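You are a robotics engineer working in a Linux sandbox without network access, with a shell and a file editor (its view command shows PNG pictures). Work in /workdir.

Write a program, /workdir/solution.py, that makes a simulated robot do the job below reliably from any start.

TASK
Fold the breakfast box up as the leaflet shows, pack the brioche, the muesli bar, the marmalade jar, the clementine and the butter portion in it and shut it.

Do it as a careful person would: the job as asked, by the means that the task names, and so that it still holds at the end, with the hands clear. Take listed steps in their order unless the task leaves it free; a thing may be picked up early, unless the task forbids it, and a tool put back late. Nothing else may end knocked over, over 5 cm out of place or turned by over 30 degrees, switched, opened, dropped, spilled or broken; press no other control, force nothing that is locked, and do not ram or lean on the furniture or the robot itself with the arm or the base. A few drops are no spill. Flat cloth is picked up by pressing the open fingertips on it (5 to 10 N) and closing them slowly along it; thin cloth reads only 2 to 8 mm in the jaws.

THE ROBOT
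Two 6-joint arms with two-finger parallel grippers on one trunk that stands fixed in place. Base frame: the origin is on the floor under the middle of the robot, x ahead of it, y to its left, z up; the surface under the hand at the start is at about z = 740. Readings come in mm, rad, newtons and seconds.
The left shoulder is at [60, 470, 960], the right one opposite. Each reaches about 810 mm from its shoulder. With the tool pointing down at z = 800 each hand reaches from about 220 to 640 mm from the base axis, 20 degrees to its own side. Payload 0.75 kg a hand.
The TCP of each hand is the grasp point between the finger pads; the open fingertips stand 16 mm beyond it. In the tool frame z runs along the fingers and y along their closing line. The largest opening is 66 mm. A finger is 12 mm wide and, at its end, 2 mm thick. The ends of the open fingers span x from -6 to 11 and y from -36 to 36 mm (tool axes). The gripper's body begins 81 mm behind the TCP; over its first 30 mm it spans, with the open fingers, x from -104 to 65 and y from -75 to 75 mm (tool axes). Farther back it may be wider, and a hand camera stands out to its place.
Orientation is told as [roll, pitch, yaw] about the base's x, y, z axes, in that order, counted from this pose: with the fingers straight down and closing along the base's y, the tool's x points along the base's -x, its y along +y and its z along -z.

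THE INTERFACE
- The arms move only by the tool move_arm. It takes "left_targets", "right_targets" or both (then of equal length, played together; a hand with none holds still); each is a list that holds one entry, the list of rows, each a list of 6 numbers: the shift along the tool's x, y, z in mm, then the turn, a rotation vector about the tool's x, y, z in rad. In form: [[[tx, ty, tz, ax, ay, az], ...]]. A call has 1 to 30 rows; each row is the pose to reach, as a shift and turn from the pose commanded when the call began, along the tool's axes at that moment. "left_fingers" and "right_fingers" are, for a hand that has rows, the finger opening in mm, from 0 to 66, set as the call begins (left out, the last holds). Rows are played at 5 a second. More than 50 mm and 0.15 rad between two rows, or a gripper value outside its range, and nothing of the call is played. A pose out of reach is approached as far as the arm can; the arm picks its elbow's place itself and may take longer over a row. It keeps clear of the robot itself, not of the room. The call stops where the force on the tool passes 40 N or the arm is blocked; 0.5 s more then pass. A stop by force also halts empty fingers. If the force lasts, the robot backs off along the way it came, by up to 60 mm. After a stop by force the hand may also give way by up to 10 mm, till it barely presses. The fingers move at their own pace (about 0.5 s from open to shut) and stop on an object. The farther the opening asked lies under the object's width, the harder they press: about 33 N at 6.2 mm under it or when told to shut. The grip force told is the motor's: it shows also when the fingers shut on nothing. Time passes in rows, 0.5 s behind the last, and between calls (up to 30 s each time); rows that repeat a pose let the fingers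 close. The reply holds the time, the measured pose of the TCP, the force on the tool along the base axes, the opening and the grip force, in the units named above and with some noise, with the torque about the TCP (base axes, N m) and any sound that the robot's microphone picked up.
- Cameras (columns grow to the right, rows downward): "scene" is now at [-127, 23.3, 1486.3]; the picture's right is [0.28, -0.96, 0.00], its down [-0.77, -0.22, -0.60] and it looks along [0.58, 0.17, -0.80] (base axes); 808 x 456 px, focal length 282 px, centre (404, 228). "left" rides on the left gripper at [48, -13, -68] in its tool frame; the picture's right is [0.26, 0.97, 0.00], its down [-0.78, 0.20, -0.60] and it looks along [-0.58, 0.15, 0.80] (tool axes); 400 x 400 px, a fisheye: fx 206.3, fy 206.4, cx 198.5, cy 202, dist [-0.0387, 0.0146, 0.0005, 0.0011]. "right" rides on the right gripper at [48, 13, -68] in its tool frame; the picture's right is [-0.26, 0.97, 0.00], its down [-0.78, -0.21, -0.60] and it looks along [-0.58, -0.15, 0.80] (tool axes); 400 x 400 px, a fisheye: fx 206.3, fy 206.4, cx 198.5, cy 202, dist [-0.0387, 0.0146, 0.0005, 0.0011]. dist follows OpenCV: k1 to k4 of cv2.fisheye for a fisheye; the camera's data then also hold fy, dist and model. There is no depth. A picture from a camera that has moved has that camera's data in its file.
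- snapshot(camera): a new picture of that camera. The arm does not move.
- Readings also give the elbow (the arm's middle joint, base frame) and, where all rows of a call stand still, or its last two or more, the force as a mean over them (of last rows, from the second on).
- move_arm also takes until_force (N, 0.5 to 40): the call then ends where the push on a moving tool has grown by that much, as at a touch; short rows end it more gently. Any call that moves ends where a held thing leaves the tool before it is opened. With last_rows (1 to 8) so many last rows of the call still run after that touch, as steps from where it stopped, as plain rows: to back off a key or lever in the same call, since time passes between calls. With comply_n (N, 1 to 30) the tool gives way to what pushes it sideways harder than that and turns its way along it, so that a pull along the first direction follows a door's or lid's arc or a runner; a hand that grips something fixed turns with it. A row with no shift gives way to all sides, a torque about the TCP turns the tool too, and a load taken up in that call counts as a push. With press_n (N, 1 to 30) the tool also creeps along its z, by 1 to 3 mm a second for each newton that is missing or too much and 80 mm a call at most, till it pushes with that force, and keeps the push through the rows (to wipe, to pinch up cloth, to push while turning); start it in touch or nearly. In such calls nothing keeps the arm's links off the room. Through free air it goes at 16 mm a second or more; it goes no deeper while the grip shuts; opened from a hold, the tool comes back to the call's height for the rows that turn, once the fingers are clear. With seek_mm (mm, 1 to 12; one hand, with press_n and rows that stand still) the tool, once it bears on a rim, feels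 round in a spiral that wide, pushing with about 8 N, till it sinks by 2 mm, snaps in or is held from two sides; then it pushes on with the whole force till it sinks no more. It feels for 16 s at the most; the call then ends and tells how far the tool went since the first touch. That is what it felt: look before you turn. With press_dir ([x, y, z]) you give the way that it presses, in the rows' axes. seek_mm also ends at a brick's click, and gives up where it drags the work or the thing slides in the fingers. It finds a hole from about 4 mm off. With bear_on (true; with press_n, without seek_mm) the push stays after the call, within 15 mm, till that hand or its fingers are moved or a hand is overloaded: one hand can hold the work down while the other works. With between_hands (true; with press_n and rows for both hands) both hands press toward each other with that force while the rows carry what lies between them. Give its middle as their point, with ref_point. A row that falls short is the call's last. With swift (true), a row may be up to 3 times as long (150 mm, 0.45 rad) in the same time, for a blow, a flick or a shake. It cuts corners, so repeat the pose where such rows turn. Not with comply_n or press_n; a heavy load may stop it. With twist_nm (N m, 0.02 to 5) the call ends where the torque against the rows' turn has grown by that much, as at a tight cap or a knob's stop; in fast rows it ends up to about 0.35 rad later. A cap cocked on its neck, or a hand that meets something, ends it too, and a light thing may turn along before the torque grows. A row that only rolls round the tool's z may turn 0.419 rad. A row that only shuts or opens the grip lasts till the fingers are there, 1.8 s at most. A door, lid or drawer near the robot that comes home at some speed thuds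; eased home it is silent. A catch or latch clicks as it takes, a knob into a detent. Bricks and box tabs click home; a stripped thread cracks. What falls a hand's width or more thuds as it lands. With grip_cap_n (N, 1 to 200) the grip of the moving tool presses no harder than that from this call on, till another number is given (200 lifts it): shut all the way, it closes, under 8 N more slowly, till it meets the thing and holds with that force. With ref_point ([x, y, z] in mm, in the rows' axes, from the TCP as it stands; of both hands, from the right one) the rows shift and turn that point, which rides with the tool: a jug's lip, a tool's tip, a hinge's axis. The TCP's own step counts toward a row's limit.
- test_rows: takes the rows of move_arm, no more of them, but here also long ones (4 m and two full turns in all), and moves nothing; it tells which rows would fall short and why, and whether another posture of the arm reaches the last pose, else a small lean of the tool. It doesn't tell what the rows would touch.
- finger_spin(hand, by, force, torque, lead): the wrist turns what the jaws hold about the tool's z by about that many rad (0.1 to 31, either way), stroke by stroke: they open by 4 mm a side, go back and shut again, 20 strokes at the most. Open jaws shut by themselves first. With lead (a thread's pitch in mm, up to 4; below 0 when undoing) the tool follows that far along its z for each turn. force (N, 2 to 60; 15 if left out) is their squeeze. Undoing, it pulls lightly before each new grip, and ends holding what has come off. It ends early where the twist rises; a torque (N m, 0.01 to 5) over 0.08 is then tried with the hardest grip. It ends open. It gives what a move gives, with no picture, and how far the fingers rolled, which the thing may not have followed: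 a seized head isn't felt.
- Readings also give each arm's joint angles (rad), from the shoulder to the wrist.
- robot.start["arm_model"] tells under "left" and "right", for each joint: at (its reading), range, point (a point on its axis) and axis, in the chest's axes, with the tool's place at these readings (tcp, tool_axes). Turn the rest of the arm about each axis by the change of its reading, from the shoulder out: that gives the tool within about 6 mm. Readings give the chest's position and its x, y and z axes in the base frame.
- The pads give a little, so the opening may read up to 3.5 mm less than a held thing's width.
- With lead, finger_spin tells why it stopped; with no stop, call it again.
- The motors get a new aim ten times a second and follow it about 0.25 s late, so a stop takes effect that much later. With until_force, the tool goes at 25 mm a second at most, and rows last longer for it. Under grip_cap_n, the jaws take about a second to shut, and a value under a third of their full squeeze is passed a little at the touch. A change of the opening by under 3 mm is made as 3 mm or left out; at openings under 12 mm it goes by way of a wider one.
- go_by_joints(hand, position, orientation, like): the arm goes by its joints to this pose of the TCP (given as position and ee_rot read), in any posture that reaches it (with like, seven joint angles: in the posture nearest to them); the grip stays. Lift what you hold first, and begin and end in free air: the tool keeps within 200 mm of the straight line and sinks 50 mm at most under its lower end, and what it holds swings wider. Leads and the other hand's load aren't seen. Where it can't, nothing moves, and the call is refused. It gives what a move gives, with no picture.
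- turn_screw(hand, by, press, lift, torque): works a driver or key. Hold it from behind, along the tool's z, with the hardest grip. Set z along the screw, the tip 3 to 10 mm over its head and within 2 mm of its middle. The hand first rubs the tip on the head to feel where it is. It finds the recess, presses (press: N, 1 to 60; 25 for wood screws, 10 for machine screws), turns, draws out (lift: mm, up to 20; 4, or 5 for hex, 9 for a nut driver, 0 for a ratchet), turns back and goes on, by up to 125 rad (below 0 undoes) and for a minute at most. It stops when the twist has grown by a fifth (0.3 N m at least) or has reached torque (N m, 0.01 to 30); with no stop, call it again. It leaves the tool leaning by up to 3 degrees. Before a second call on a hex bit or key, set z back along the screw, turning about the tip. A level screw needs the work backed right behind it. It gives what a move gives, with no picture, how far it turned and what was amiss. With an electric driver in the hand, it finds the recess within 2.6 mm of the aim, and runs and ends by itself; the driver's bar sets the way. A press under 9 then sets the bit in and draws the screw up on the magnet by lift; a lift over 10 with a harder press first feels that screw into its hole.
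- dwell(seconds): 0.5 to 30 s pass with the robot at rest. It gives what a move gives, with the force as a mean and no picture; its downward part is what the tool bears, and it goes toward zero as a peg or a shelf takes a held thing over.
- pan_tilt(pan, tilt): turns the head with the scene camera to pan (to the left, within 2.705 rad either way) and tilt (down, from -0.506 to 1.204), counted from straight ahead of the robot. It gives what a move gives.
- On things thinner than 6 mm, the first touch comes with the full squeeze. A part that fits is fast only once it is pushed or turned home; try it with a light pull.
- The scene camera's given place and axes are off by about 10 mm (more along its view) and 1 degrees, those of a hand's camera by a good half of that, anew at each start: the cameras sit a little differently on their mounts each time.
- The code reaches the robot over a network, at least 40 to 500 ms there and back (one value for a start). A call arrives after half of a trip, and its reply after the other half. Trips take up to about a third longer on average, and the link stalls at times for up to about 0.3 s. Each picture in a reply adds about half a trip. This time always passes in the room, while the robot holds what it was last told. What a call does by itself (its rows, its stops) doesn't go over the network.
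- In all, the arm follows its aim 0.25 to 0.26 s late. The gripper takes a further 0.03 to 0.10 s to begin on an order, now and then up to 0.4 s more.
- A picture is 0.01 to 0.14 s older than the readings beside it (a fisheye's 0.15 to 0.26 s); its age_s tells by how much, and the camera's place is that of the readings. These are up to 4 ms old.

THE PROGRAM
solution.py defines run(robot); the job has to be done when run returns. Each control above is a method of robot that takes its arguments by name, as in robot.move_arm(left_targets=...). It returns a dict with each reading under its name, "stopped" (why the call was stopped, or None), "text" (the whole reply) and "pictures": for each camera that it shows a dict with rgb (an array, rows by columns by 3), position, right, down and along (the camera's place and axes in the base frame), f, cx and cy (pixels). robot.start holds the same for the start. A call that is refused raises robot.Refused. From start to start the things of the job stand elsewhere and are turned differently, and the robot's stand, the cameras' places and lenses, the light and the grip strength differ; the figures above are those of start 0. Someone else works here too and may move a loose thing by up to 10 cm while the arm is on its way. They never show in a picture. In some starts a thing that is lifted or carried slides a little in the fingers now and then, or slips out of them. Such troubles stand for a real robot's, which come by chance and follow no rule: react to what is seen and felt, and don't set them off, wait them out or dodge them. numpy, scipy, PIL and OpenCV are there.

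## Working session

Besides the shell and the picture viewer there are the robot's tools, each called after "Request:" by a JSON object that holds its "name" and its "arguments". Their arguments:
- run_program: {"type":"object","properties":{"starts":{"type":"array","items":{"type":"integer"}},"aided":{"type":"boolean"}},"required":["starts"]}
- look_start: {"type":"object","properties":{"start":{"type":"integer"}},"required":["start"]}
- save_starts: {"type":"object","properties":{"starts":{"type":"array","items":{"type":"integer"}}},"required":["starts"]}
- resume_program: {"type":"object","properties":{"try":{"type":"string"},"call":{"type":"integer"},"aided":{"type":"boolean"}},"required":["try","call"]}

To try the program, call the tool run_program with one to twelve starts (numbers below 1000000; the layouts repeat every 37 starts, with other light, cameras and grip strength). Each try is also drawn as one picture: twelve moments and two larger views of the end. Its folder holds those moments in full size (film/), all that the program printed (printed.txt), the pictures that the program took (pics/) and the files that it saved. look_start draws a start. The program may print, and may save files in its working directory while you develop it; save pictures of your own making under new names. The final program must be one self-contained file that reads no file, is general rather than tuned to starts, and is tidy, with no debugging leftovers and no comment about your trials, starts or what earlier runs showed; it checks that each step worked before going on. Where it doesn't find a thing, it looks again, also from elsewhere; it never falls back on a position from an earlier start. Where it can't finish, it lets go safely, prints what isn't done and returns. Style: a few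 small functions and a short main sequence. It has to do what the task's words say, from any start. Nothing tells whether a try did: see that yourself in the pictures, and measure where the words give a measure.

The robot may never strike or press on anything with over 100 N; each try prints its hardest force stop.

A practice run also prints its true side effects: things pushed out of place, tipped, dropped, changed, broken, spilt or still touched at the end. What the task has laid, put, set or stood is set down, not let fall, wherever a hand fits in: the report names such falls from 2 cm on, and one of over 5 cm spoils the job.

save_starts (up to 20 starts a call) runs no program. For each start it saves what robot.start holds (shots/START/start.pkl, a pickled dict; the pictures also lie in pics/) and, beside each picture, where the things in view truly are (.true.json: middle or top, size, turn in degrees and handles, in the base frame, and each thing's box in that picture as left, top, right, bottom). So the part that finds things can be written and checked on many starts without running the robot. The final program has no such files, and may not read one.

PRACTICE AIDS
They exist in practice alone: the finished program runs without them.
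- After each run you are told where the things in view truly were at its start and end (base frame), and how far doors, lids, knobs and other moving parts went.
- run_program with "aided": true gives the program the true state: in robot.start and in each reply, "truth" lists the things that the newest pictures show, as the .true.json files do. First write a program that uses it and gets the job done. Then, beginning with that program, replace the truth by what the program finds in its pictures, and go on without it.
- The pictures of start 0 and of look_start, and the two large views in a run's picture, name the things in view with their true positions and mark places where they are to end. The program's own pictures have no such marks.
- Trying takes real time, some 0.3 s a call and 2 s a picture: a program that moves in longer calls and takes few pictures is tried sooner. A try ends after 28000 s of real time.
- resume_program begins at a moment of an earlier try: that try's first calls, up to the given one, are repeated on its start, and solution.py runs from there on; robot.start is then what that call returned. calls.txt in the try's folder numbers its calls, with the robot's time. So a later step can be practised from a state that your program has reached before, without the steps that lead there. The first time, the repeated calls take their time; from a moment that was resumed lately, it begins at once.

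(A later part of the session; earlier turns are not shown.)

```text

start 125: the program ran to its end; ended at 1735 s after 713 calls; force stops 1, the hardest at 44 N; side effects: none; picture: runs/139_start125/film.png
truly, at the start (base frame, mm): breakfast box middle [383.0, -285.0, 741.0], turned -162.0 degrees; brioche middle [333.0, 151.0, 757.0], turned 38.0 degrees; breakfast box inside top [383.0, -287.0, 743.0], turned -162.0 degrees; muesli bar middle [450.0, 67.0, 749.0], turned 108.0 degrees; marmalade jar middle [569.0, 118.0, 760.0], turned 103.0 degrees; clementine middle [539.0, -74.0, 759.0], turned -147.0 degrees; butter portion middle [334.0, 17.0, 748.0], turned 111.0 degrees; breakfast box front wall middle [345.0, -165.0, 741.0], turned to -0.0 degrees (shut 90.0, open 0.0); breakfast box wall top middle [335.0, -134.0, 741.0], turned to -0.0 degrees (shut 90.0, open 0.0); breakfast box inner wall middle [326.0, -104.0, 741.0], turned to -0.0 degrees (shut 90.0, open 0.0); breakfast box left front ear middle [470.0, -129.0, 741.0], turned to -0.0 degrees (shut 90.0, open 0.0); breakfast box left side middle [507.0, -246.0, 741.0], turned to 0.0 degrees (shut 90.0, open 0.0); breakfast box right front ear middle [221.0, -208.0, 741.0], turned to -0.0 degrees (shut 90.0, open 0.0); breakfast box right side middle [258.0, -325.0, 741.0], turned to 0.0 degrees (shut 90.0, open 0.0); breakfast box back wall middle [421.0, -405.0, 741.0], turned to -0.0 degrees (shut 90.0, open 0.0); breakfast box left back ear middle [544.0, -363.0, 741.0], turned to 0.0 degrees (shut 90.0, open 0.0)
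truly, at the end (base frame, mm): breakfast box middle [459.0, -193.0, 741.0], turned -173.0 degrees; brioche middle [448.0, -254.0, 760.0], turned -174.0 degrees; breakfast box inside top [459.0, -195.0, 743.0], turned -173.0 degrees; name card middle [416.0, 492.0, 766.0], turned -92.0 degrees; name card middle [368.0, 494.0, 766.0], turned -92.0 degrees; breakfast box right back ear middle [398.0, -294.0, 771.0], turned to 89.5 degrees (shut 90.0, open 0.0); breakfast box back wall middle [470.0, -290.0, 771.0], turned to 87.9 degrees (shut 90.0, open 0.0); card holder middle [392.0, 493.0, 748.0], turned -92.0 degrees; breakfast box lid middle [460.0, -200.0, 798.0], turned to 93.2 degrees (shut 90.0, open 0.0); breakfast box left back ear middle [542.0, -277.0, 771.0], turned to 89.5 degrees (shut 90.0, open 0.0); hopper lid middle [533.0, 505.0, 756.0], turned -92.0 degrees; breakfast box right lid wing middle [363.0, -208.0, 775.0], turned to 89.7 degrees (shut 90.0, open 0.0); breakfast box right side middle [358.0, -205.0, 771.0], turned to 89.7 degrees (shut 90.0, open 0.0); cereal chute middle [443.0, 661.0, 782.0], turned -92.0 degrees; cereal hopper middle [553.0, 638.0, 789.0], turned -92.0 degrees; breakfast box left lid wing middle [556.0, -185.0, 775.0], turned to 88.3 degrees (shut 90.0, open 0.0)
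truly, parts that move: breakfast box front wall turns from 90 (shut) to 0 (open) degrees: -0 at the start, -3.5 to 90.8 on the way, 89.5 at the end; breakfast box wall top turns from 90 (shut) to 0 (open) degrees: -0 at the start, -1.7 to 94.3 on the way, 83.8 at the end; breakfast box inner wall turns from 90 (shut) to 0 (open) degrees: -0 at the start, -1.5 to 116.4 on the way, 95.4 at the end; breakfast box left front ear turns from 90 (shut) to 0 (open) degrees: -0 at the start, -23.6 to 144.3 on the way, 89.6 at the end; breakfast box left side turns from 90 (shut) to 0 (open) degrees: 0 at the start, -0.6 to 146.4 on the way, 89.7 at the end; breakfast box right front ear turns from 90 (shut) to 0 (open) degrees: -0 at the start, -21.6 to 149.3 on the way, 89.6 at the end; breakfast box right side turns from 90 (shut) to 0 (open) degrees: 0 at the start, -0.1 to 145.6 on the way, 89.7 at the end; breakfast box back wall turns from 90 (shut) to 0 (open) degrees: -0 at the start, -2.2 to 88.9 on the way, 87.9 at the end
The box is folded, packed and shut.

start 126: the program ran to its end; ended at 1840 s after 742 calls; force stops 2, the hardest at 40 N; side effects: none; picture: runs/139_start126/film.png
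truly, at the start (base frame, mm): breakfast box middle [354.0, -222.0, 741.0], turned 152.0 degrees; brioche middle [377.0, 75.0, 757.0], turned -137.0 degrees; breakfast box inside top [353.0, -223.0, 743.0], turned 152.0 degrees; muesli bar middle [452.0, 243.0, 749.0], turned -176.0 degrees; marmalade jar middle [551.0, 125.0, 760.0], turned 99.0 degrees; clementine middle [481.0, 157.0, 759.0], turned 93.0 degrees; butter portion middle [280.0, 189.0, 748.0], turned 55.0 degrees; breakfast box right front ear middle [297.0, -52.0, 741.0], turned to -0.0 degrees (shut 90.0, open 0.0); breakfast box right side middle [239.0, -160.0, 741.0], turned to 0.0 degrees (shut 90.0, open 0.0); breakfast box front wall middle [413.0, -111.0, 741.0], turned to -0.0 degrees (shut 90.0, open 0.0); breakfast box wall top middle [429.0, -83.0, 741.0], turned to -0.0 degrees (shut 90.0, open 0.0); breakfast box inner wall middle [444.0, -55.0, 741.0], turned to -0.0 degrees (shut 90.0, open 0.0); breakfast box right back ear middle [180.0, -268.0, 741.0], turned to 0.0 degrees (shut 90.0, open 0.0); breakfast box back wall middle [294.0, -333.0, 741.0], turned to -0.0 degrees (shut 90.0, open 0.0); breakfast box left front ear middle [527.0, -176.0, 741.0], turned to -0.0 degrees (shut 90.0, open 0.0); breakfast box left side middle [469.0, -284.0, 741.0], turned to 0.0 degrees (shut 90.0, open 0.0)
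truly, at the end (base frame, mm): breakfast box inside top [391.0, -160.0, 743.0], turned -179.0 degrees; breakfast box back wall middle [392.0, -256.0, 771.0], turned to 87.9 degrees (shut 90.0, open 0.0); breakfast box left back ear middle [465.0, -251.0, 771.0], turned to 89.5 degrees (shut 90.0, open 0.0); breakfast box right back ear middle [320.0, -252.0, 771.0], turned to 89.5 degrees (shut 90.0, open 0.0); name card middle [302.0, 574.0, 766.0], turned -86.0 degrees; breakfast box lid middle [391.0, -165.0, 797.0], turned to 93.4 degrees (shut 90.0, open 0.0); hopper lid middle [416.0, 600.0, 756.0], turned -86.0 degrees; name card middle [254.0, 571.0, 766.0], turned -86.0 degrees; card holder middle [278.0, 572.0, 748.0], turned -86.0 degrees; breakfast box left lid wing middle [489.0, -161.0, 774.0], turned to 88.4 degrees (shut 90.0, open 0.0); breakfast box left side middle [493.0, -157.0, 771.0], turned to 89.6 degrees (shut 90.0, open 0.0); breakfast box right lid wing middle [294.0, -163.0, 774.0], turned to 89.4 degrees (shut 90.0, open 0.0); breakfast box right side middle [289.0, -159.0, 771.0], turned to 89.6 degrees (shut 90.0, open 0.0); leaflet middle [681.0, -174.0, 873.0], turned -81.0 degrees; cereal hopper middle [421.0, 734.0, 789.0], turned -86.0 degrees
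truly, parts that move: breakfast box right front ear turns from 90 (shut) to 0 (open) degrees: -0 at the start, -24.5 to 149.1 on the way, 89.6 at the end; breakfast box right side turns from 90 (shut) to 0 (open) degrees: 0 at the start, -0.1 to 146.3 on the way, 89.6 at the end; breakfast box front wall turns from 90 (shut) to 0 (open) degrees: -0 at the start, -3.6 to 90.9 on the way, 89.6 at the end; breakfast box wall top turns from 90 (shut) to 0 (open) degrees: -0 at the start, -1.7 to 92.9 on the way, 82.5 at the end; breakfast box inner wall turns from 90 (shut) to 0 (open) degrees: -0 at the start, -1.5 to 119.3 on the way, 96.7 at the end; breakfast box right back ear turns from 90 (shut) to 0 (open) degrees: 0 at the start, -23.7 to 149.6 on the way, 89.5 at the end; breakfast box back wall turns from 90 (shut) to 0 (open) degrees: -0 at the start, -1.1 to 90.3 on the way, 87.9 at the end; breakfast box left front ear turns from 90 (shut) to 0 (open) degrees: -0 at the start, -21.6 to 140.7 on the way, 89.6 at the end
The box is folded, packed and shut.

start 127: the program ran to its end; ended at 1858 s after 719 calls; force stops 0; side effects: none; picture: runs/139_start127/film.png
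truly, at the start (base frame, mm): breakfast box middle [409.0, -96.0, 741.0], turned 161.0 degrees; brioche middle [305.0, 179.0, 757.0], turned -148.0 degrees; breakfast box inside top [408.0, -97.0, 743.0], turned 161.0 degrees; muesli bar middle [596.0, 196.0, 749.0], turned -47.0 degrees; marmalade jar middle [399.0, 351.0, 760.0], turned -165.0 degrees; clementine middle [500.0, 303.0, 759.0], turned 75.0 degrees; butter portion middle [490.0, 191.0, 748.0], turned -84.0 degrees; breakfast box right side middle [285.0, -53.0, 741.0], turned to 0.0 degrees (shut 90.0, open 0.0); breakfast box right front ear middle [326.0, 63.0, 741.0], turned to -0.0 degrees (shut 90.0, open 0.0); breakfast box right back ear middle [245.0, -169.0, 741.0], turned to 0.0 degrees (shut 90.0, open 0.0); breakfast box front wall middle [450.0, 23.0, 741.0], turned to -0.0 degrees (shut 90.0, open 0.0); breakfast box back wall middle [368.0, -214.0, 741.0], turned to -0.0 degrees (shut 90.0, open 0.0); breakfast box wall top middle [461.0, 54.0, 741.0], turned to -0.0 degrees (shut 90.0, open 0.0); breakfast box left side middle [532.0, -139.0, 741.0], turned to 0.0 degrees (shut 90.0, open 0.0); breakfast box inner wall middle [471.0, 84.0, 741.0], turned to -0.0 degrees (shut 90.0, open 0.0); breakfast box left front ear middle [572.0, -23.0, 741.0], turned to -0.0 degrees (shut 90.0, open 0.0)
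truly, at the end (base frame, mm): breakfast box middle [399.0, -93.0, 741.0], turned -174.0 degrees; brioche middle [388.0, -154.0, 760.0], turned -172.0 degrees; breakfast box inside top [399.0, -95.0, 743.0], turned -174.0 degrees; muesli bar middle [391.0, -92.0, 752.0], turned 5.0 degrees; marmalade jar middle [438.0, -45.0, 763.0], turned -70.0 degrees; clementine middle [350.0, -41.0, 762.0], turned -128.0 degrees; butter portion middle [466.0, -129.0, 751.0], turned -83.0 degrees; breakfast box back wall middle [410.0, -190.0, 771.0], turned to 87.8 degrees (shut 90.0, open 0.0); breakfast box right back ear middle [337.0, -194.0, 771.0], turned to 89.5 degrees (shut 90.0, open 0.0); breakfast box left back ear middle [481.0, -178.0, 771.0], turned to 89.5 degrees (shut 90.0, open 0.0); breakfast box lid middle [400.0, -100.0, 798.0], turned to 92.9 degrees (shut 90.0, open 0.0); name card middle [341.0, 713.0, 766.0], turned -85.0 degrees
truly, parts that move: breakfast box right side turns from 90 (shut) to 0 (open) degrees: 0 at the start, -1 to 145.7 on the way, 89.6 at the end; breakfast box right front ear turns from 90 (shut) to 0 (open) degrees: -0 at the start, -23.3 to 149.5 on the way, 89.6 at the end; breakfast box right back ear turns from 90 (shut) to 0 (open) degrees: 0 at the start, -22.3 to 149.8 on the way, 89.5 at the end; breakfast box front wall turns from 90 (shut) to 0 (open) degrees: -0 at the start, -3.1 to 90.5 on the way, 89.6 at the end; breakfast box back wall turns from 90 (shut) to 0 (open) degrees: -0 at the start, -1.5 to 89.7 on the way, 87.8 at the end; breakfast box wall top turns from 90 (shut) to 0 (open) degrees: -0 at the start, -2.2 to 92.7 on the way, 80.5 at the end; breakfast box left side turns from 90 (shut) to 0 (open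) degrees: 0 at the start, -0.1 to 146.4 on the way, 89.6 at the end; breakfast box inner wall turns from 90 (shut) to 0 (open) degrees: -0 at the start, -1.9 to 114.4 on the way, 98.7 at the end
The box is folded, packed and shut.

start 128: the program ran to its end; ended at 1813 s after 686 calls; force stops 0; side effects: none; picture: runs/139_start128/film.png
truly, at the start (base frame, mm): breakfast box middle [360.0, -182.0, 741.0], turned 169.0 degrees; brioche middle [480.0, 138.0, 757.0], turned -50.0 degrees; breakfast box inside top [359.0, -183.0, 743.0], turned 169.0 degrees; muesli bar middle [288.0, 126.0, 749.0], turned 88.0 degrees; marmalade jar middle [543.0, 260.0, 760.0], turned -142.0 degrees; clementine middle [375.0, 284.0, 759.0], turned -52.0 degrees; butter portion middle [581.0, 125.0, 748.0], turned 34.0 degrees; breakfast box front wall middle [383.0, -58.0, 741.0], turned to -0.0 degrees (shut 90.0, open 0.0); breakfast box wall top middle [389.0, -26.0, 741.0], turned to -0.0 degrees (shut 90.0, open 0.0); breakfast box right front ear middle [254.0, -37.0, 741.0], turned to -0.0 degrees (shut 90.0, open 0.0); breakfast box inner wall middle [395.0, 5.0, 741.0], turned to -0.0 degrees (shut 90.0, open 0.0); breakfast box right side middle [231.0, -157.0, 741.0], turned to -0.0 degrees (shut 90.0, open 0.0); breakfast box left front ear middle [511.0, -86.0, 741.0], turned to -0.0 degrees (shut 90.0, open 0.0); breakfast box left side middle [488.0, -206.0, 741.0], turned to 0.0 degrees (shut 90.0, open 0.0); breakfast box back wall middle [336.0, -305.0, 741.0], turned to -0.0 degrees (shut 90.0, open 0.0); breakfast box right back ear middle [209.0, -278.0, 741.0], turned to 0.0 degrees (shut 90.0, open 0.0)
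truly, at the end (base frame, mm): breakfast box inside top [440.0, -187.0, 743.0], turned -173.0 degrees; breakfast box right back ear middle [379.0, -287.0, 771.0], turned to 89.5 degrees (shut 90.0, open 0.0); breakfast box back wall middle [452.0, -283.0, 771.0], turned to 87.8 degrees (shut 90.0, open 0.0); breakfast box left back ear middle [523.0, -270.0, 771.0], turned to 89.5 degrees (shut 90.0, open 0.0); breakfast box lid middle [441.0, -193.0, 799.0], turned to 92.5 degrees (shut 90.0, open 0.0); name card middle [446.0, 615.0, 766.0], turned -92.0 degrees; name card middle [398.0, 616.0, 766.0], turned -92.0 degrees; breakfast box right lid wing middle [343.0, -201.0, 776.0], turned to 88.7 degrees (shut 90.0, open 0.0); breakfast box right side middle [339.0, -198.0, 771.0], turned to 89.6 degrees (shut 90.0, open 0.0); card holder middle [422.0, 615.0, 748.0], turned -92.0 degrees; breakfast box left lid wing middle [537.0, -178.0, 776.0], turned to 89.3 degrees (shut 90.0, open 0.0); breakfast box left side middle [541.0, -173.0, 771.0], turned to 89.6 degrees (shut 90.0, open 0.0); hopper lid middle [562.0, 628.0, 756.0], turned -92.0 degrees; breakfast box wall top middle [428.0, -93.0, 800.0], turned to 83.8 degrees (shut 90.0, open 0.0); breakfast box lid flap middle [429.0, -101.0, 774.0], turned to 87.3 degrees (shut 90.0, open 0.0); leaflet middle [725.0, -215.0, 873.0], turned -86.0 degrees
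truly, parts that move: breakfast box front wall turns from 90 (shut) to 0 (open) degrees: -0 at the start, -4.6 to 90.7 on the way, 89.5 at the end; breakfast box wall top turns from 90 (shut) to 0 (open) degrees: -0 at the start, -3 to 93.8 on the way, 83.8 at the end; breakfast box right front ear turns from 90 (shut) to 0 (open) degrees: -0 at the start, -20.6 to 149.8 on the way, 89.6 at the end; breakfast box inner wall turns from 90 (shut) to 0 (open) degrees: -0 at the start, -2.7 to 113.6 on the way, 95.5 at the end; breakfast box right side turns from 90 (shut) to 0 (open) degrees: -0 at the start, -0 to 144.4 on the way, 89.6 at the end; breakfast box left front ear turns from 90 (shut) to 0 (open) degrees: -0 at the start, -20.7 to 149.1 on the way, 89.6 at the end; breakfast box left side turns from 90 (shut) to 0 (open) degrees: 0 at the start, -0.1 to 145.3 on the way, 89.6 at the end; breakfast box back wall turns from 90 (shut) to 0 (open) degrees: -0 at the start, -1.7 to 90.4 on the way, 87.8 at the end
The box is folded, packed and shut.

start 129: the program ran to its end; ended at 1902 s after 678 calls; force stops 0; side effects: none; picture: runs/139_start129/film.png
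truly, at the start (base frame, mm): breakfast box middle [370.0, -246.0, 741.0], turned 156.0 degrees; brioche middle [322.0, 50.0, 757.0], turned -106.0 degrees; breakfast box inside top [369.0, -247.0, 743.0], turned 156.0 degrees; muesli bar middle [396.0, 57.0, 749.0], turned -90.0 degrees; marmalade jar middle [471.0, 135.0, 760.0], turned -30.0 degrees; clementine middle [621.0, -82.0, 759.0], turned -126.0 degrees; butter portion middle [365.0, 205.0, 748.0], turned -7.0 degrees; breakfast box right front ear middle [301.0, -80.0, 741.0], turned to -0.0 degrees (shut 90.0, open 0.0); breakfast box inner wall middle [448.0, -73.0, 741.0], turned to -0.0 degrees (shut 90.0, open 0.0); breakfast box wall top middle [435.0, -102.0, 741.0], turned to -0.0 degrees (shut 90.0, open 0.0); breakfast box right side middle [251.0, -192.0, 741.0], turned to 0.0 degrees (shut 90.0, open 0.0); breakfast box front wall middle [422.0, -131.0, 741.0], turned to -0.0 degrees (shut 90.0, open 0.0); breakfast box right back ear middle [201.0, -304.0, 741.0], turned to 0.0 degrees (shut 90.0, open 0.0); breakfast box back wall middle [318.0, -361.0, 741.0], turned to -0.0 degrees (shut 90.0, open 0.0); breakfast box left side middle [489.0, -299.0, 741.0], turned to 0.0 degrees (shut 90.0, open 0.0); breakfast box left front ear middle [539.0, -188.0, 741.0], turned to -0.0 degrees (shut 90.0, open 0.0)
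truly, at the end (base frame, mm): breakfast box middle [345.0, -140.0, 741.0], turned -179.0 degrees; brioche middle [331.0, -202.0, 760.0], turned -180.0 degrees; breakfast box inside top [345.0, -142.0, 743.0], turned -179.0 degrees; muesli bar middle [338.0, -140.0, 752.0], turned 1.0 degrees; marmalade jar middle [387.0, -97.0, 763.0], turned 60.0 degrees; clementine middle [306.0, -95.0, 762.0], turned -7.0 degrees; butter portion middle [414.0, -177.0, 751.0], turned 90.0 degrees; leaflet middle [637.0, -374.0, 873.0], turned -101.0 degrees; name card middle [380.0, 524.0, 766.0], turned -94.0 degrees; name card middle [332.0, 527.0, 766.0], turned -94.0 degrees; breakfast box left back ear middle [418.0, -233.0, 771.0], turned to 89.5 degrees (shut 90.0, open 0.0); card holder middle [356.0, 526.0, 748.0], turned -94.0 degrees; hopper lid middle [497.0, 534.0, 756.0], turned -94.0 degrees; breakfast box back wall middle [346.0, -238.0, 771.0], turned to 87.8 degrees (shut 90.0, open 0.0); breakfast box right back ear middle [274.0, -235.0, 771.0], turned to 89.5 degrees (shut 90.0, open 0.0); breakfast box lid middle [345.0, -148.0, 800.0], turned to 91.7 degrees (shut 90.0, open 0.0)
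truly, parts that move: breakfast box right front ear turns from 90 (shut) to 0 (open) degrees: -0 at the start, -26 to 150.3 on the way, 89.6 at the end; breakfast box inner wall turns from 90 (shut) to 0 (open) degrees: -0 at the start, -0.8 to 112.6 on the way, 95 at the end; breakfast box wall top turns from 90 (shut) to 0 (open) degrees: -0 at the start, -1 to 94.3 on the way, 84.3 at the end; breakfast box right side turns from 90 (shut) to 0 (open) degrees: 0 at the start, 0 to 146.8 on the way, 89.7 at the end; breakfast box front wall turns from 90 (shut) to 0 (open) degrees: -0 at the start, -2.5 to 90.7 on the way, 89.5 at the end; breakfast box right back ear turns from 90 (shut) to 0 (open) degrees: 0 at the start, -25.3 to 149.2 on the way, 89.5 at the end; breakfast box back wall turns from 90 (shut) to 0 (open) degrees: -0 at the start, -1.8 to 90.4 on the way, 87.8 at the end; breakfast box left side turns from 90 (shut) to 0 (open) degrees: 0 at the start, -0.1 to 146.4 on the way, 89.7 at the end
The box is folded, packed and shut.

start 130: the program ran to its end; ended at 1634 s after 661 calls; force stops 1, the hardest at 40 N; side effects: none; picture: runs/139_start130/film.png
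truly, at the start (base frame, mm): breakfast box middle [342.0, -69.0, 741.0], turned -169.0 degrees; brioche middle [490.0, 267.0, 757.0], turned 38.0 degrees; breakfast box inside top [343.0, -71.0, 743.0], turned -169.0 degrees; muesli bar middle [566.0, 85.0, 749.0], turned 7.0 degrees; marmalade jar middle [583.0, 169.0, 760.0], turned -109.0 degrees; clementine middle [623.0, 247.0, 759.0], turned -2.0 degrees; butter portion middle [439.0, 167.0, 748.0], turned 92.0 degrees; breakfast box back wall middle [367.0, -193.0, 741.0], turned to -0.0 degrees (shut 90.0, open 0.0); breakfast box right side middle [214.0, -95.0, 741.0], turned to 0.0 degrees (shut 90.0, open 0.0); breakfast box left side middle [471.0, -44.0, 741.0], turned to 0.0 degrees (shut 90.0, open 0.0); breakfast box front wall middle [318.0, 54.0, 741.0], turned to -0.0 degrees (shut 90.0, open 0.0); breakfast box right back ear middle [238.0, -215.0, 741.0], turned to 0.0 degrees (shut 90.0, open 0.0); breakfast box left back ear middle [494.0, -164.0, 741.0], turned to 0.0 degrees (shut 90.0, open 0.0); breakfast box wall top middle [311.0, 86.0, 741.0], turned to -0.0 degrees (shut 90.0, open 0.0); breakfast box right front ear middle [190.0, 25.0, 741.0], turned to -0.0 degrees (shut 90.0, open 0.0); breakfast box left front ear middle [446.0, 76.0, 741.0], turned to -0.0 degrees (shut 90.0, open 0.0)
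truly, at the end (base frame, mm): brioche middle [376.0, -216.0, 760.0], turned -179.0 degrees; breakfast box inside top [393.0, -160.0, 743.0], turned -179.0 degrees; breakfast box back wall middle [394.0, -256.0, 771.0], turned to 87.9 degrees (shut 90.0, open 0.0); breakfast box left back ear middle [466.0, -250.0, 771.0], turned to 89.5 degrees (shut 90.0, open 0.0); breakfast box right back ear middle [322.0, -253.0, 771.0], turned to 89.5 degrees (shut 90.0, open 0.0); name card middle [399.0, 613.0, 766.0], turned -90.0 degrees; name card middle [351.0, 613.0, 766.0], turned -90.0 degrees; breakfast box lid middle [393.0, -165.0, 797.0], turned to 93.8 degrees (shut 90.0, open 0.0); leaflet middle [698.0, -297.0, 873.0], turned -87.0 degrees; card holder middle [375.0, 613.0, 748.0], turned -90.0 degrees; hopper lid middle [515.0, 630.0, 756.0], turned -90.0 degrees; breakfast box left lid wing middle [490.0, -161.0, 774.0], turned to 89.4 degrees (shut 90.0, open 0.0); breakfast box left side middle [494.0, -157.0, 771.0], turned to 89.6 degrees (shut 90.0, open 0.0); breakfast box right lid wing middle [296.0, -164.0, 774.0], turned to 90.6 degrees (shut 90.0, open 0.0); breakfast box right side middle [291.0, -160.0, 771.0], turned to 89.6 degrees (shut 90.0, open 0.0)
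truly, parts that move: breakfast box back wall turns from 90 (shut) to 0 (open) degrees: -0 at the start, -0.7 to 90.1 on the way, 87.9 at the end; breakfast box right side turns from 90 (shut) to 0 (open) degrees: 0 at the start, -0.2 to 146.3 on the way, 89.6 at the end; breakfast box left side turns from 90 (shut) to 0 (open) degrees: 0 at the start, -0.7 to 145.6 on the way, 89.6 at the end; breakfast box front wall turns from 90 (shut) to 0 (open) degrees: -0 at the start, -3.2 to 90.5 on the way, 89.5 at the end; breakfast box right back ear turns from 90 (shut) to 0 (open) degrees: 0 at the start, -23.6 to 149.6 on the way, 89.5 at the end; breakfast box left back ear turns from 90 (shut) to 0 (open) degrees: 0 at the start, -23.1 to 149.8 on the way, 89.5 at the end; breakfast box wall top turns from 90 (shut) to 0 (open) degrees: -0 at the start, -3.4 to 92.6 on the way, 84.2 at the end; breakfast box right front ear turns from 90 (shut) to 0 (open) degrees: -0 at the start, -24.5 to 150 on the way, 89.6 at the end
The box is folded, packed and shut.

start 131: the program ran to its end; ended at 1643 s after 666 calls; force stops 0; side effects: none; picture: runs/139_start131/film.png
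truly, at the start (base frame, mm): breakfast box middle [454.0, -276.0, 741.0], turned -160.0 degrees; brioche middle [324.0, 71.0, 757.0], turned -143.0 degrees; breakfast box inside top [455.0, -277.0, 743.0], turned -160.0 degrees; muesli bar middle [622.0, 163.0, 749.0], turned 132.0 degrees; marmalade jar middle [561.0, -19.0, 760.0], turned 44.0 degrees; clementine middle [443.0, 70.0, 759.0], turned 37.0 degrees; butter portion middle [349.0, 205.0, 748.0], turned 155.0 degrees; breakfast box front wall middle [410.0, -158.0, 741.0], turned to -0.0 degrees (shut 90.0, open 0.0); breakfast box right front ear middle [289.0, -206.0, 741.0], turned to -0.0 degrees (shut 90.0, open 0.0); breakfast box wall top middle [399.0, -128.0, 741.0], turned to -0.0 degrees (shut 90.0, open 0.0); breakfast box inner wall middle [388.0, -98.0, 741.0], turned to -0.0 degrees (shut 90.0, open 0.0); breakfast box right side middle [332.0, -321.0, 741.0], turned to 0.0 degrees (shut 90.0, open 0.0); breakfast box left front ear middle [534.0, -115.0, 741.0], turned to -0.0 degrees (shut 90.0, open 0.0); breakfast box left side middle [577.0, -230.0, 741.0], turned to 0.0 degrees (shut 90.0, open 0.0); breakfast box back wall middle [498.0, -394.0, 741.0], turned to -0.0 degrees (shut 90.0, open 0.0); breakfast box right back ear middle [375.0, -436.0, 741.0], turned to 0.0 degrees (shut 90.0, open 0.0)
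truly, at the end (base frame, mm): breakfast box inside top [451.0, -188.0, 743.0], turned -173.0 degrees; breakfast box right back ear middle [390.0, -287.0, 771.0], turned to 89.5 degrees (shut 90.0, open 0.0); breakfast box back wall middle [462.0, -283.0, 771.0], turned to 87.9 degrees (shut 90.0, open 0.0); name card middle [401.0, 562.0, 766.0], turned -85.0 degrees; name card middle [354.0, 558.0, 766.0], turned -85.0 degrees; breakfast box left back ear middle [533.0, -270.0, 771.0], turned to 89.5 degrees (shut 90.0, open 0.0); breakfast box lid middle [451.0, -193.0, 798.0], turned to 93.1 degrees (shut 90.0, open 0.0); card holder middle [377.0, 560.0, 748.0], turned -85.0 degrees; breakfast box right lid wing middle [354.0, -202.0, 775.0], turned to 88.5 degrees (shut 90.0, open 0.0); breakfast box right side middle [349.0, -198.0, 771.0], turned to 89.6 degrees (shut 90.0, open 0.0); hopper lid middle [515.0, 590.0, 756.0], turned -85.0 degrees; breakfast box left lid wing middle [548.0, -178.0, 775.0], turned to 88.2 degrees (shut 90.0, open 0.0); breakfast box left side middle [551.0, -173.0, 771.0], turned to 89.6 degrees (shut 90.0, open 0.0); breakfast box wall top middle [439.0, -93.0, 800.0], turned to 84.3 degrees (shut 90.0, open 0.0); cereal hopper middle [518.0, 723.0, 789.0], turned -85.0 degrees; cereal chute middle [407.0, 733.0, 782.0], turned -85.0 degrees
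truly, parts that move: breakfast box front wall turns from 90 (shut) to 0 (open) degrees: -0 at the start, -0.9 to 91.2 on the way, 89.5 at the end; breakfast box right front ear turns from 90 (shut) to 0 (open) degrees: -0 at the start, -22.4 to 149.6 on the way, 89.6 at the end; breakfast box wall top turns from 90 (shut) to 0 (open) degrees: -0 at the start, -0.1 to 93.8 on the way, 84.3 at the end; breakfast box inner wall turns from 90 (shut) to 0 (open) degrees: -0 at the start, -0 to 113.9 on the way, 95 at the end; breakfast box right side turns from 90 (shut) to 0 (open) degrees: 0 at the start, 0 to 145.4 on the way, 89.6 at the end; breakfast box left front ear turns from 90 (shut) to 0 (open) degrees: -0 at the start, -23.4 to 149.5 on the way, 89.6 at the end; breakfast box left side turns from 90 (shut) to 0 (open) degrees: 0 at the start, -0.6 to 146.3 on the way, 89.6 at the end; breakfast box back wall turns from 90 (shut) to 0 (open) degrees: -0 at the start, -0.6 to 87.9 on the way, 87.9 at the end
The box is folded, packed and shut.

start 132: the program ran to its end; ended at 1784 s after 751 calls; force stops 1, the hardest at 40 N; side effects: none; picture: runs/139_start132/film.png
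truly, at the start (base frame, mm): breakfast box middle [407.0, -193.0, 741.0], turned 177.0 degrees; brioche middle [589.0, 276.0, 757.0], turned -18.0 degrees; breakfast box inside top [406.0, -194.0, 743.0], turned 177.0 degrees; muesli bar middle [377.0, 296.0, 749.0], turned -19.0 degrees; marmalade jar middle [437.0, 172.0, 760.0], turned -49.0 degrees; clementine middle [598.0, 182.0, 759.0], turned -172.0 degrees; butter portion middle [511.0, 112.0, 748.0], turned 169.0 degrees; breakfast box right front ear middle [282.0, -64.0, 741.0], turned to -0.0 degrees (shut 90.0, open 0.0); breakfast box front wall middle [412.0, -67.0, 741.0], turned to -0.0 degrees (shut 90.0, open 0.0); breakfast box wall top middle [414.0, -35.0, 741.0], turned to -0.0 degrees (shut 90.0, open 0.0); breakfast box inner wall middle [415.0, -3.0, 741.0], turned to -0.0 degrees (shut 90.0, open 0.0); breakfast box right side middle [276.0, -187.0, 741.0], turned to 0.0 degrees (shut 90.0, open 0.0); breakfast box left front ear middle [543.0, -76.0, 741.0], turned to -0.0 degrees (shut 90.0, open 0.0); breakfast box left side middle [537.0, -198.0, 741.0], turned to 0.0 degrees (shut 90.0, open 0.0); breakfast box right back ear middle [271.0, -309.0, 741.0], turned to 0.0 degrees (shut 90.0, open 0.0); breakfast box back wall middle [401.0, -318.0, 741.0], turned to -0.0 degrees (shut 90.0, open 0.0)
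truly, at the end (base frame, mm): breakfast box inside top [441.0, -175.0, 743.0], turned -174.0 degrees; breakfast box back wall middle [451.0, -271.0, 771.0], turned to 87.9 degrees (shut 90.0, open 0.0); breakfast box right back ear middle [379.0, -274.0, 771.0], turned to 89.5 degrees (shut 90.0, open 0.0); breakfast box left back ear middle [523.0, -259.0, 771.0], turned to 89.5 degrees (shut 90.0, open 0.0); breakfast box lid middle [442.0, -181.0, 798.0], turned to 93.2 degrees (shut 90.0, open 0.0); name card middle [428.0, 620.0, 766.0], turned -92.0 degrees; name card middle [380.0, 622.0, 766.0], turned -92.0 degrees; breakfast box right lid wing middle [345.0, -188.0, 775.0], turned to 89.6 degrees (shut 90.0, open 0.0); card holder middle [404.0, 621.0, 748.0], turned -92.0 degrees; breakfast box right side middle [340.0, -184.0, 771.0], turned to 89.6 degrees (shut 90.0, open 0.0); breakfast box left lid wing middle [538.0, -167.0, 775.0], turned to 89.7 degrees (shut 90.0, open 0.0); hopper lid middle [544.0, 632.0, 756.0], turned -92.0 degrees; breakfast box left side middle [542.0, -163.0, 771.0], turned to 89.6 degrees (shut 90.0, open 0.0); breakfast box wall top middle [431.0, -81.0, 800.0], turned to 81.5 degrees (shut 90.0, open 0.0)
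truly, parts that move: breakfast box right front ear turns from 90 (shut) to 0 (open) degrees: -0 at the start, -25.9 to 149.4 on the way, 89.6 at the end; breakfast box front wall turns from 90 (shut) to 0 (open) degrees: -0 at the start, -2.1 to 90.6 on the way, 89.6 at the end; breakfast box wall top turns from 90 (shut) to 0 (open) degrees: -0 at the start, -0.7 to 92 on the way, 81.5 at the end; breakfast box inner wall turns from 90 (shut) to 0 (open) degrees: -0 at the start, -0.5 to 114.5 on the way, 97.7 at the end; breakfast box right side turns from 90 (shut) to 0 (open) degrees: 0 at the start, 0 to 146.5 on the way, 89.6 at the end; breakfast box left front ear turns from 90 (shut) to 0 (open) degrees: -0 at the start, -22.2 to 149.6 on the way, 89.6 at the end; breakfast box left side turns from 90 (shut) to 0 (open) degrees: 0 at the start, -0.4 to 146 on the way, 89.6 at the end; breakfast box right back ear turns from 90 (shut) to 0 (open) degrees: 0 at the start, -24.2 to 149.3 on the way, 89.5 at the end
The box is folded, packed and shut.

start 158: the program ran to its end; ended at 2252 s after 915 calls; force stops 1, the hardest at 40 N; side effects: none; picture: runs/139_start158/film.png
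truly, at the start (base frame, mm): breakfast box middle [264.0, -195.0, 741.0], turned 165.0 degrees; brioche middle [520.0, 138.0, 757.0], turned -144.0 degrees; breakfast box inside top [263.0, -197.0, 743.0], turned 165.0 degrees; muesli bar middle [335.0, 146.0, 749.0], turned 98.0 degrees; marmalade jar middle [547.0, -38.0, 760.0], turned 106.0 degrees; clementine middle [412.0, 190.0, 759.0], turned 159.0 degrees; butter portion middle [246.0, 106.0, 748.0], turned 155.0 degrees; breakfast box front wall middle [297.0, -74.0, 741.0], turned to -0.0 degrees (shut 90.0, open 0.0); breakfast box wall top middle [305.0, -43.0, 741.0], turned to -0.0 degrees (shut 90.0, open 0.0); breakfast box left front ear middle [422.0, -111.0, 741.0], turned to -0.0 degrees (shut 90.0, open 0.0); breakfast box inner wall middle [314.0, -12.0, 741.0], turned to -0.0 degrees (shut 90.0, open 0.0); breakfast box left side middle [390.0, -230.0, 741.0], turned to 0.0 degrees (shut 90.0, open 0.0); breakfast box right front ear middle [170.0, -43.0, 741.0], turned to -0.0 degrees (shut 90.0, open 0.0); breakfast box right side middle [137.0, -161.0, 741.0], turned to 0.0 degrees (shut 90.0, open 0.0); breakfast box back wall middle [230.0, -317.0, 741.0], turned to -0.0 degrees (shut 90.0, open 0.0); breakfast box left back ear middle [357.0, -348.0, 741.0], turned to 0.0 degrees (shut 90.0, open 0.0)
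truly, at the end (base frame, mm): breakfast box inside top [359.0, -165.0, 743.0], turned 180.0 degrees; leaflet middle [639.0, -358.0, 873.0], turned -85.0 degrees; breakfast box left back ear middle [430.0, -257.0, 771.0], turned to 89.6 degrees (shut 90.0, open 0.0); breakfast box back wall middle [358.0, -260.0, 771.0], turned to 89.9 degrees (shut 90.0, open 0.0); name card middle [326.0, 567.0, 766.0], turned -92.0 degrees; hopper lid middle [442.0, 581.0, 756.0], turned -92.0 degrees; breakfast box right back ear middle [286.0, -256.0, 771.0], turned to 89.6 degrees (shut 90.0, open 0.0); name card middle [278.0, 568.0, 766.0], turned -92.0 degrees; breakfast box lid middle [359.0, -168.0, 796.0], turned to 92.2 degrees (shut 90.0, open 0.0); card holder middle [302.0, 568.0, 748.0], turned -92.0 degrees; breakfast box left lid wing middle [456.0, -166.0, 773.0], turned to 89.2 degrees (shut 90.0, open 0.0); breakfast box left side middle [460.0, -164.0, 771.0], turned to 89.5 degrees (shut 90.0, open 0.0); cereal hopper middle [461.0, 713.0, 789.0], turned -92.0 degrees; breakfast box right lid wing middle [261.0, -165.0, 773.0], turned to 88.9 degrees (shut 90.0, open 0.0); breakfast box right side middle [257.0, -163.0, 771.0], turned to 89.5 degrees (shut 90.0, open 0.0); cereal chute middle [352.0, 736.0, 782.0], turned -92.0 degrees
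truly, parts that move: breakfast box front wall turns from 90 (shut) to 0 (open) degrees: -0 at the start, -3.1 to 90.9 on the way, 89.6 at the end; breakfast box wall top turns from 90 (shut) to 0 (open) degrees: -0 at the start, -0.2 to 92.4 on the way, 81.5 at the end; breakfast box left front ear turns from 90 (shut) to 0 (open) degrees: -0 at the start, -23.4 to 146.9 on the way, 89.6 at the end; breakfast box inner wall turns from 90 (shut) to 0 (open) degrees: -0 at the start, -0 to 115.7 on the way, 97.7 at the end; breakfast box left side turns from 90 (shut) to 0 (open) degrees: 0 at the start, -0.2 to 146.3 on the way, 89.5 at the end; breakfast box right front ear turns from 90 (shut) to 0 (open) degrees: -0 at the start, -21.3 to 149.7 on the way, 89.6 at the end; breakfast box right side turns from 90 (shut) to 0 (open) degrees: 0 at the start, -1.9 to 144.9 on the way, 89.5 at the end; breakfast box back wall turns from 90 (shut) to 0 (open) degrees: -0 at the start, -2.2 to 89.9 on the way, 89.9 at the end
The box is folded, packed and shut.
```

```bash
cd /workdir; cmp solution.py /tmp/sol_139.py && echo same; wc -l solution.py; ls -d runs/139_* ; ls runs/139_start122 runs/139_start122/pics | head -120
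```

```text
same
1778 solution.py
runs/139_start122
runs/139_start123
runs/139_start124
runs/139_start125
runs/139_start126
runs/139_start127
runs/139_start128
runs/139_start129
runs/139_start130
runs/139_start131
runs/139_start132
runs/139_start158
runs/139_start122:
calls.txt
film
film.png
pics
printed.txt
solution.py

runs/139_start122/pics:
000_left.json
000_left.png
000_right.json
000_right.png
000_scene.json
000_scene.png
005_scene.json
005_scene.png
008_left.json
008_left.png
012_left.json
012_left.png
016_left.json
016_left.png
019_left.json
019_left.png
023_left.json
023_left.png
028_right.json
028_right.png
032_right.json
032_right.png
036_right.json
036_right.png
039_right.json
039_right.png
043_right.json
043_right.png
046_scene.json
046_scene.png
047_scene.json
047_scene.png
052_right.json
052_right.png
053_scene.json
053_scene.png
065_right.json
065_right.png
066_scene.json
066_scene.png
067_scene.json
067_scene.png
072_right.json
072_right.png
073_scene.json
073_scene.png
080_right.json
080_right.png
081_scene.json
081_scene.png
084_right.json
084_right.png
086_scene.json
086_scene.png
095_right.json
095_right.png
096_scene.json
096_scene.png
106_right.json
106_right.png
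107_scene.json
107_scene.png
118_right.json
118_right.png
119_scene.json
119_scene.png
122_right.json
122_right.png
123_scene.json
123_scene.png
132_right.json
132_right.png
133_scene.json
133_scene.png
136_right.json
136_right.png
137_scene.json
137_scene.png
146_right.json
146_right.png
147_scene.json
147_scene.png
150_right.json
150_right.png
151_scene.json
151_scene.png
161_right.json
161_right.png
162_scene.json
162_scene.png
163_scene.json
163_scene.png
167_right.json
167_right.png
169_scene.json
169_scene.png
175_right.json
175_right.png
176_scene.json
176_scene.png
180_right.json
180_right.png
181_scene.json
181_scene.png
191_right.json
191_right.png
192_scene.json
192_scene.png
193_scene.json
193_scene.png
197_right.json
```

```bash
cd /workdir; for d in runs/139_start*; do echo "== $d"; cat $d/printed.txt | head -20; done; cat dev/vs.py
```

```text
== runs/139_start122
The box is folded, packed and shut.
== runs/139_start123
The box is folded, packed and shut.
== runs/139_start124
The box is folded, packed and shut.
== runs/139_start125
The box is folded, packed and shut.
== runs/139_start126
The box is folded, packed and shut.
== runs/139_start127
The box is folded, packed and shut.
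== runs/139_start128
The box is folded, packed and shut.
== runs/139_start129
The box is folded, packed and shut.
== runs/139_start130
The box is folded, packed and shut.
== runs/139_start131
The box is folded, packed and shut.
== runs/139_start132
The box is folded, packed and shut.
== runs/139_start158
The box is folded, packed and shut.
import cv2, numpy as np, glob, sys
d = sys.argv[1]; x0, y0, w, h = map(int, sys.argv[2].split(',')); ims = []
for n in sys.argv[3:]:
    f = glob.glob(f'/workdir/runs/{d}/pics/{int(n):03d}_*.png')[0]; im = cv2.imread(f)
    im = cv2.resize(im[y0:y0 + h, x0:x0 + w] if 'scene' in f else im, (440, 440 * h // w), interpolation=cv2.INTER_CUBIC)
    cv2.putText(im, n, (3, 15), 0, .5, (0, 0, 255)); ims.append(im)
while len(ims) % 3: ims.append(ims[0] * 0)
cv2.imwrite('/tmp/o.png', np.vstack([np.hstack(ims[i:i + 3]) for i in range(0, len(ims), 3)]))
```

```bash
cd /workdir; tail -70 runs/139_start122/calls.txt | cut -c1-140; grep -n "^def run" -A45 solution.py
```

```text
635 1587.9 s move_arm
636 1594.6 s move_arm
637 1596.0 s move_arm
638 1597.7 s move_arm
639 1601.6 s move_arm
640 1606.0 s move_arm
641 1606.2 s snapshot
642 1606.6 s snapshot
643 1614.7 s move_arm
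644 1617.7 s move_arm
645 1618.9 s dwell
646 1619.1 s snapshot
647 1624.1 s move_arm
648 1625.3 s dwell
649 1625.5 s snapshot
650 1626.7 s move_arm
651 1629.8 s move_arm
652 1630.8 s move_arm
653 1634.7 s move_arm
654 1641.5 s move_arm
655 1643.8 s move_arm
656 1645.0 s dwell
657 1645.2 s snapshot
658 1645.5 s snapshot
659 1650.0 s move_arm
660 1653.5 s move_arm
661 1657.1 s move_arm
662 1657.3 s snapshot
663 1660.5 s snapshot
664 1666.1 s move_arm
665 1667.3 s dwell
666 1667.6 s snapshot
667 1667.9 s snapshot
668 1670.1 s move_arm
669 1671.3 s move_arm
670 1673.2 s move_arm
671 1675.4 s move_arm
672 1676.6 s dwell
673 1676.8 s snapshot
674 1677.2 s snapshot
675 1683.0 s move_arm
676 1684.2 s dwell
677 1684.4 s snapshot
678 1684.7 s snapshot
679 1687.0 s move_arm
680 1688.1 s move_arm
681 1690.0 s move_arm
682 1692.2 s move_arm
683 1693.4 s dwell
684 1693.6 s snapshot
685 1693.9 s snapshot
686 1699.5 s move_arm
687 1706.3 s move_arm
688 1712.2 s move_arm
689 1713.4 s dwell
690 1713.7 s snapshot
691 1714.0 s snapshot
692 1716.2 s move_arm
693 1722.3 s move_arm
694 1729.1 s move_arm
695 1735.0 s move_arm
696 1740.0 s move_arm
697 1742.3 s move_arm
698 1744.2 s move_arm
699 1745.4 s move_arm
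700 1748.7 s move_arm
701 1751.2 s move_arm
702 1755.0 s move_arm
703 1759.6 s move_arm
704 1759.8 s snapshot
1772:def run(robot):
1773-    job = Job(robot)
1774-    for done, (_, step) in enumerate(STEPS):
1775-        if not attempt(job, step):
1776-            print("Not done:", "; ".join(what for what, _ in STEPS[done:]))
1777-            return
1778-    print("The box is folded, packed and shut.")
```

View /workdir/runs/139_start158/film.png

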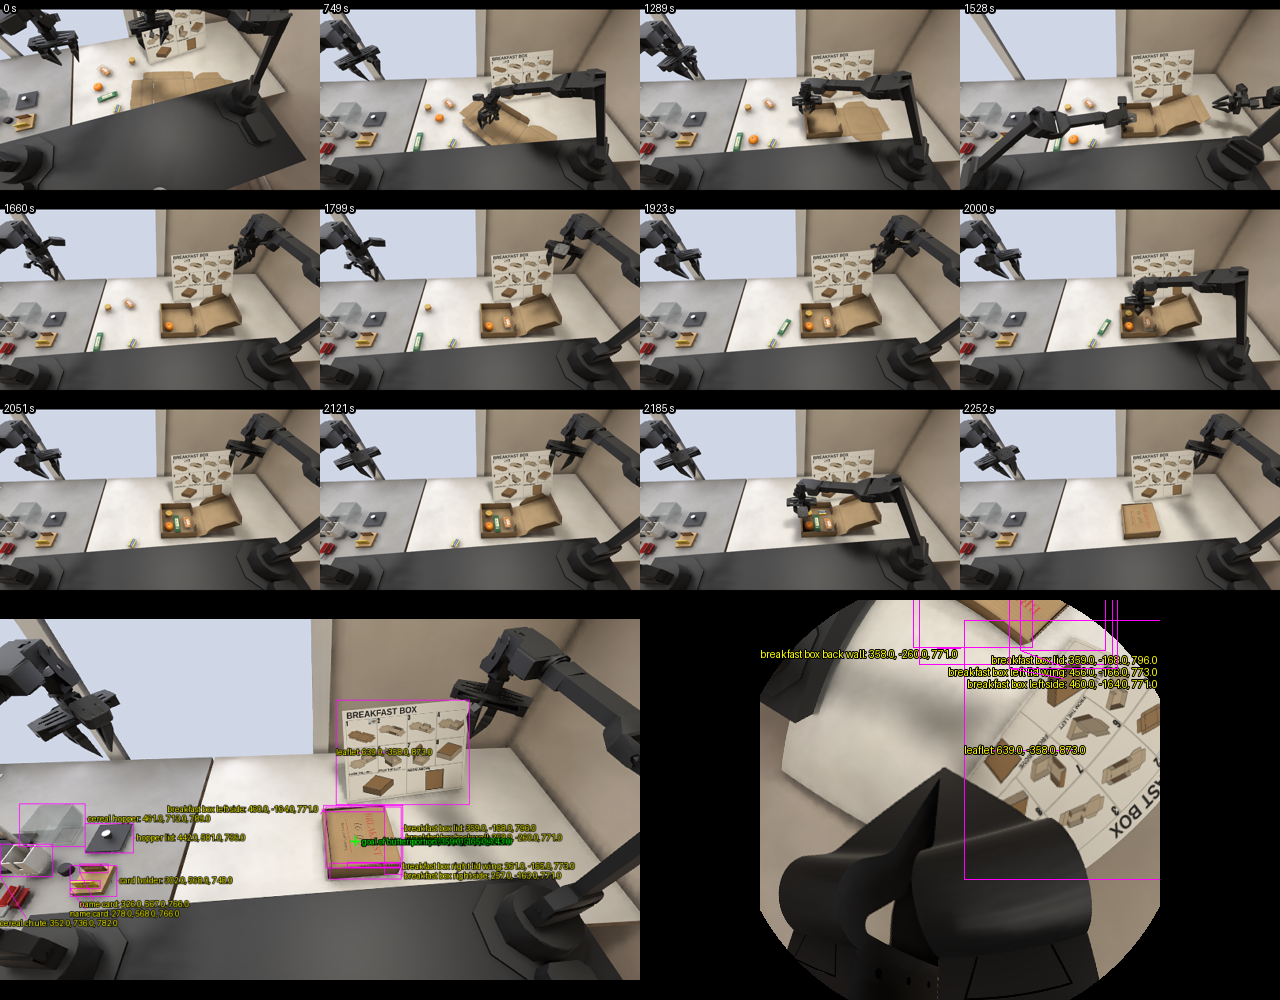

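```bash
cd /workdir; cat > /tmp/m139.py <<'E'
import cv2, numpy as np, glob, sys, json
run=sys.argv[1]
ims=[]
for d in sorted(glob.glob(f'/workdir/runs/{run}_start*')):
    fs=sorted(glob.glob(d+'/pics/*_scene.png'), key=lambda f:int(f.split('/')[-1].split('_')[0]))
    print(d,[f.split('/')[-1][:4] for f in fs[-4:]])
    for f in (fs[-2],fs[-1]):
        im=cv2.imread(f)[170:380,230:600]
        im=cv2.resize(im,(480,272),interpolation=cv2.INTER_CUBIC)
        cv2.putText(im,d[-3:]+' '+f.split('/')[-1][:4],(3,15),0,.5,(0,0,255)); ims.append(im)
while len(ims)%4: ims.append(ims[0]*0)
cv2.imwrite('/tmp/o.png',np.vstack([np.hstack(ims[i:i+4]) for i in range(0,len(ims),4)]))
E
python /tmp/m139.py 139
```

```text
/workdir/runs/139_start122 ['711_', '718_', '724_', '737_']
/workdir/runs/139_start123 ['723_', '730_', '736_', '751_']
/workdir/runs/139_start124 ['718_', '719_', '725_', '739_']
/workdir/runs/139_start125 ['724_', '725_', '732_', '746_']
/workdir/runs/139_start126 ['753_', '754_', '761_', '774_']
/workdir/runs/139_start127 ['726_', '733_', '739_', '752_']
/workdir/runs/139_start128 ['694_', '701_', '708_', '722_']
/workdir/runs/139_start129 ['694_', '695_', '700_', '714_']
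/workdir/runs/139_start130 ['675_', '676_', '682_', '695_']
/workdir/runs/139_start131 ['680_', '681_', '687_', '700_']
/workdir/runs/139_start132 ['760_', '761_', '768_', '781_']
/workdir/runs/139_start158 ['919_', '926_', '931_', '944_']
```

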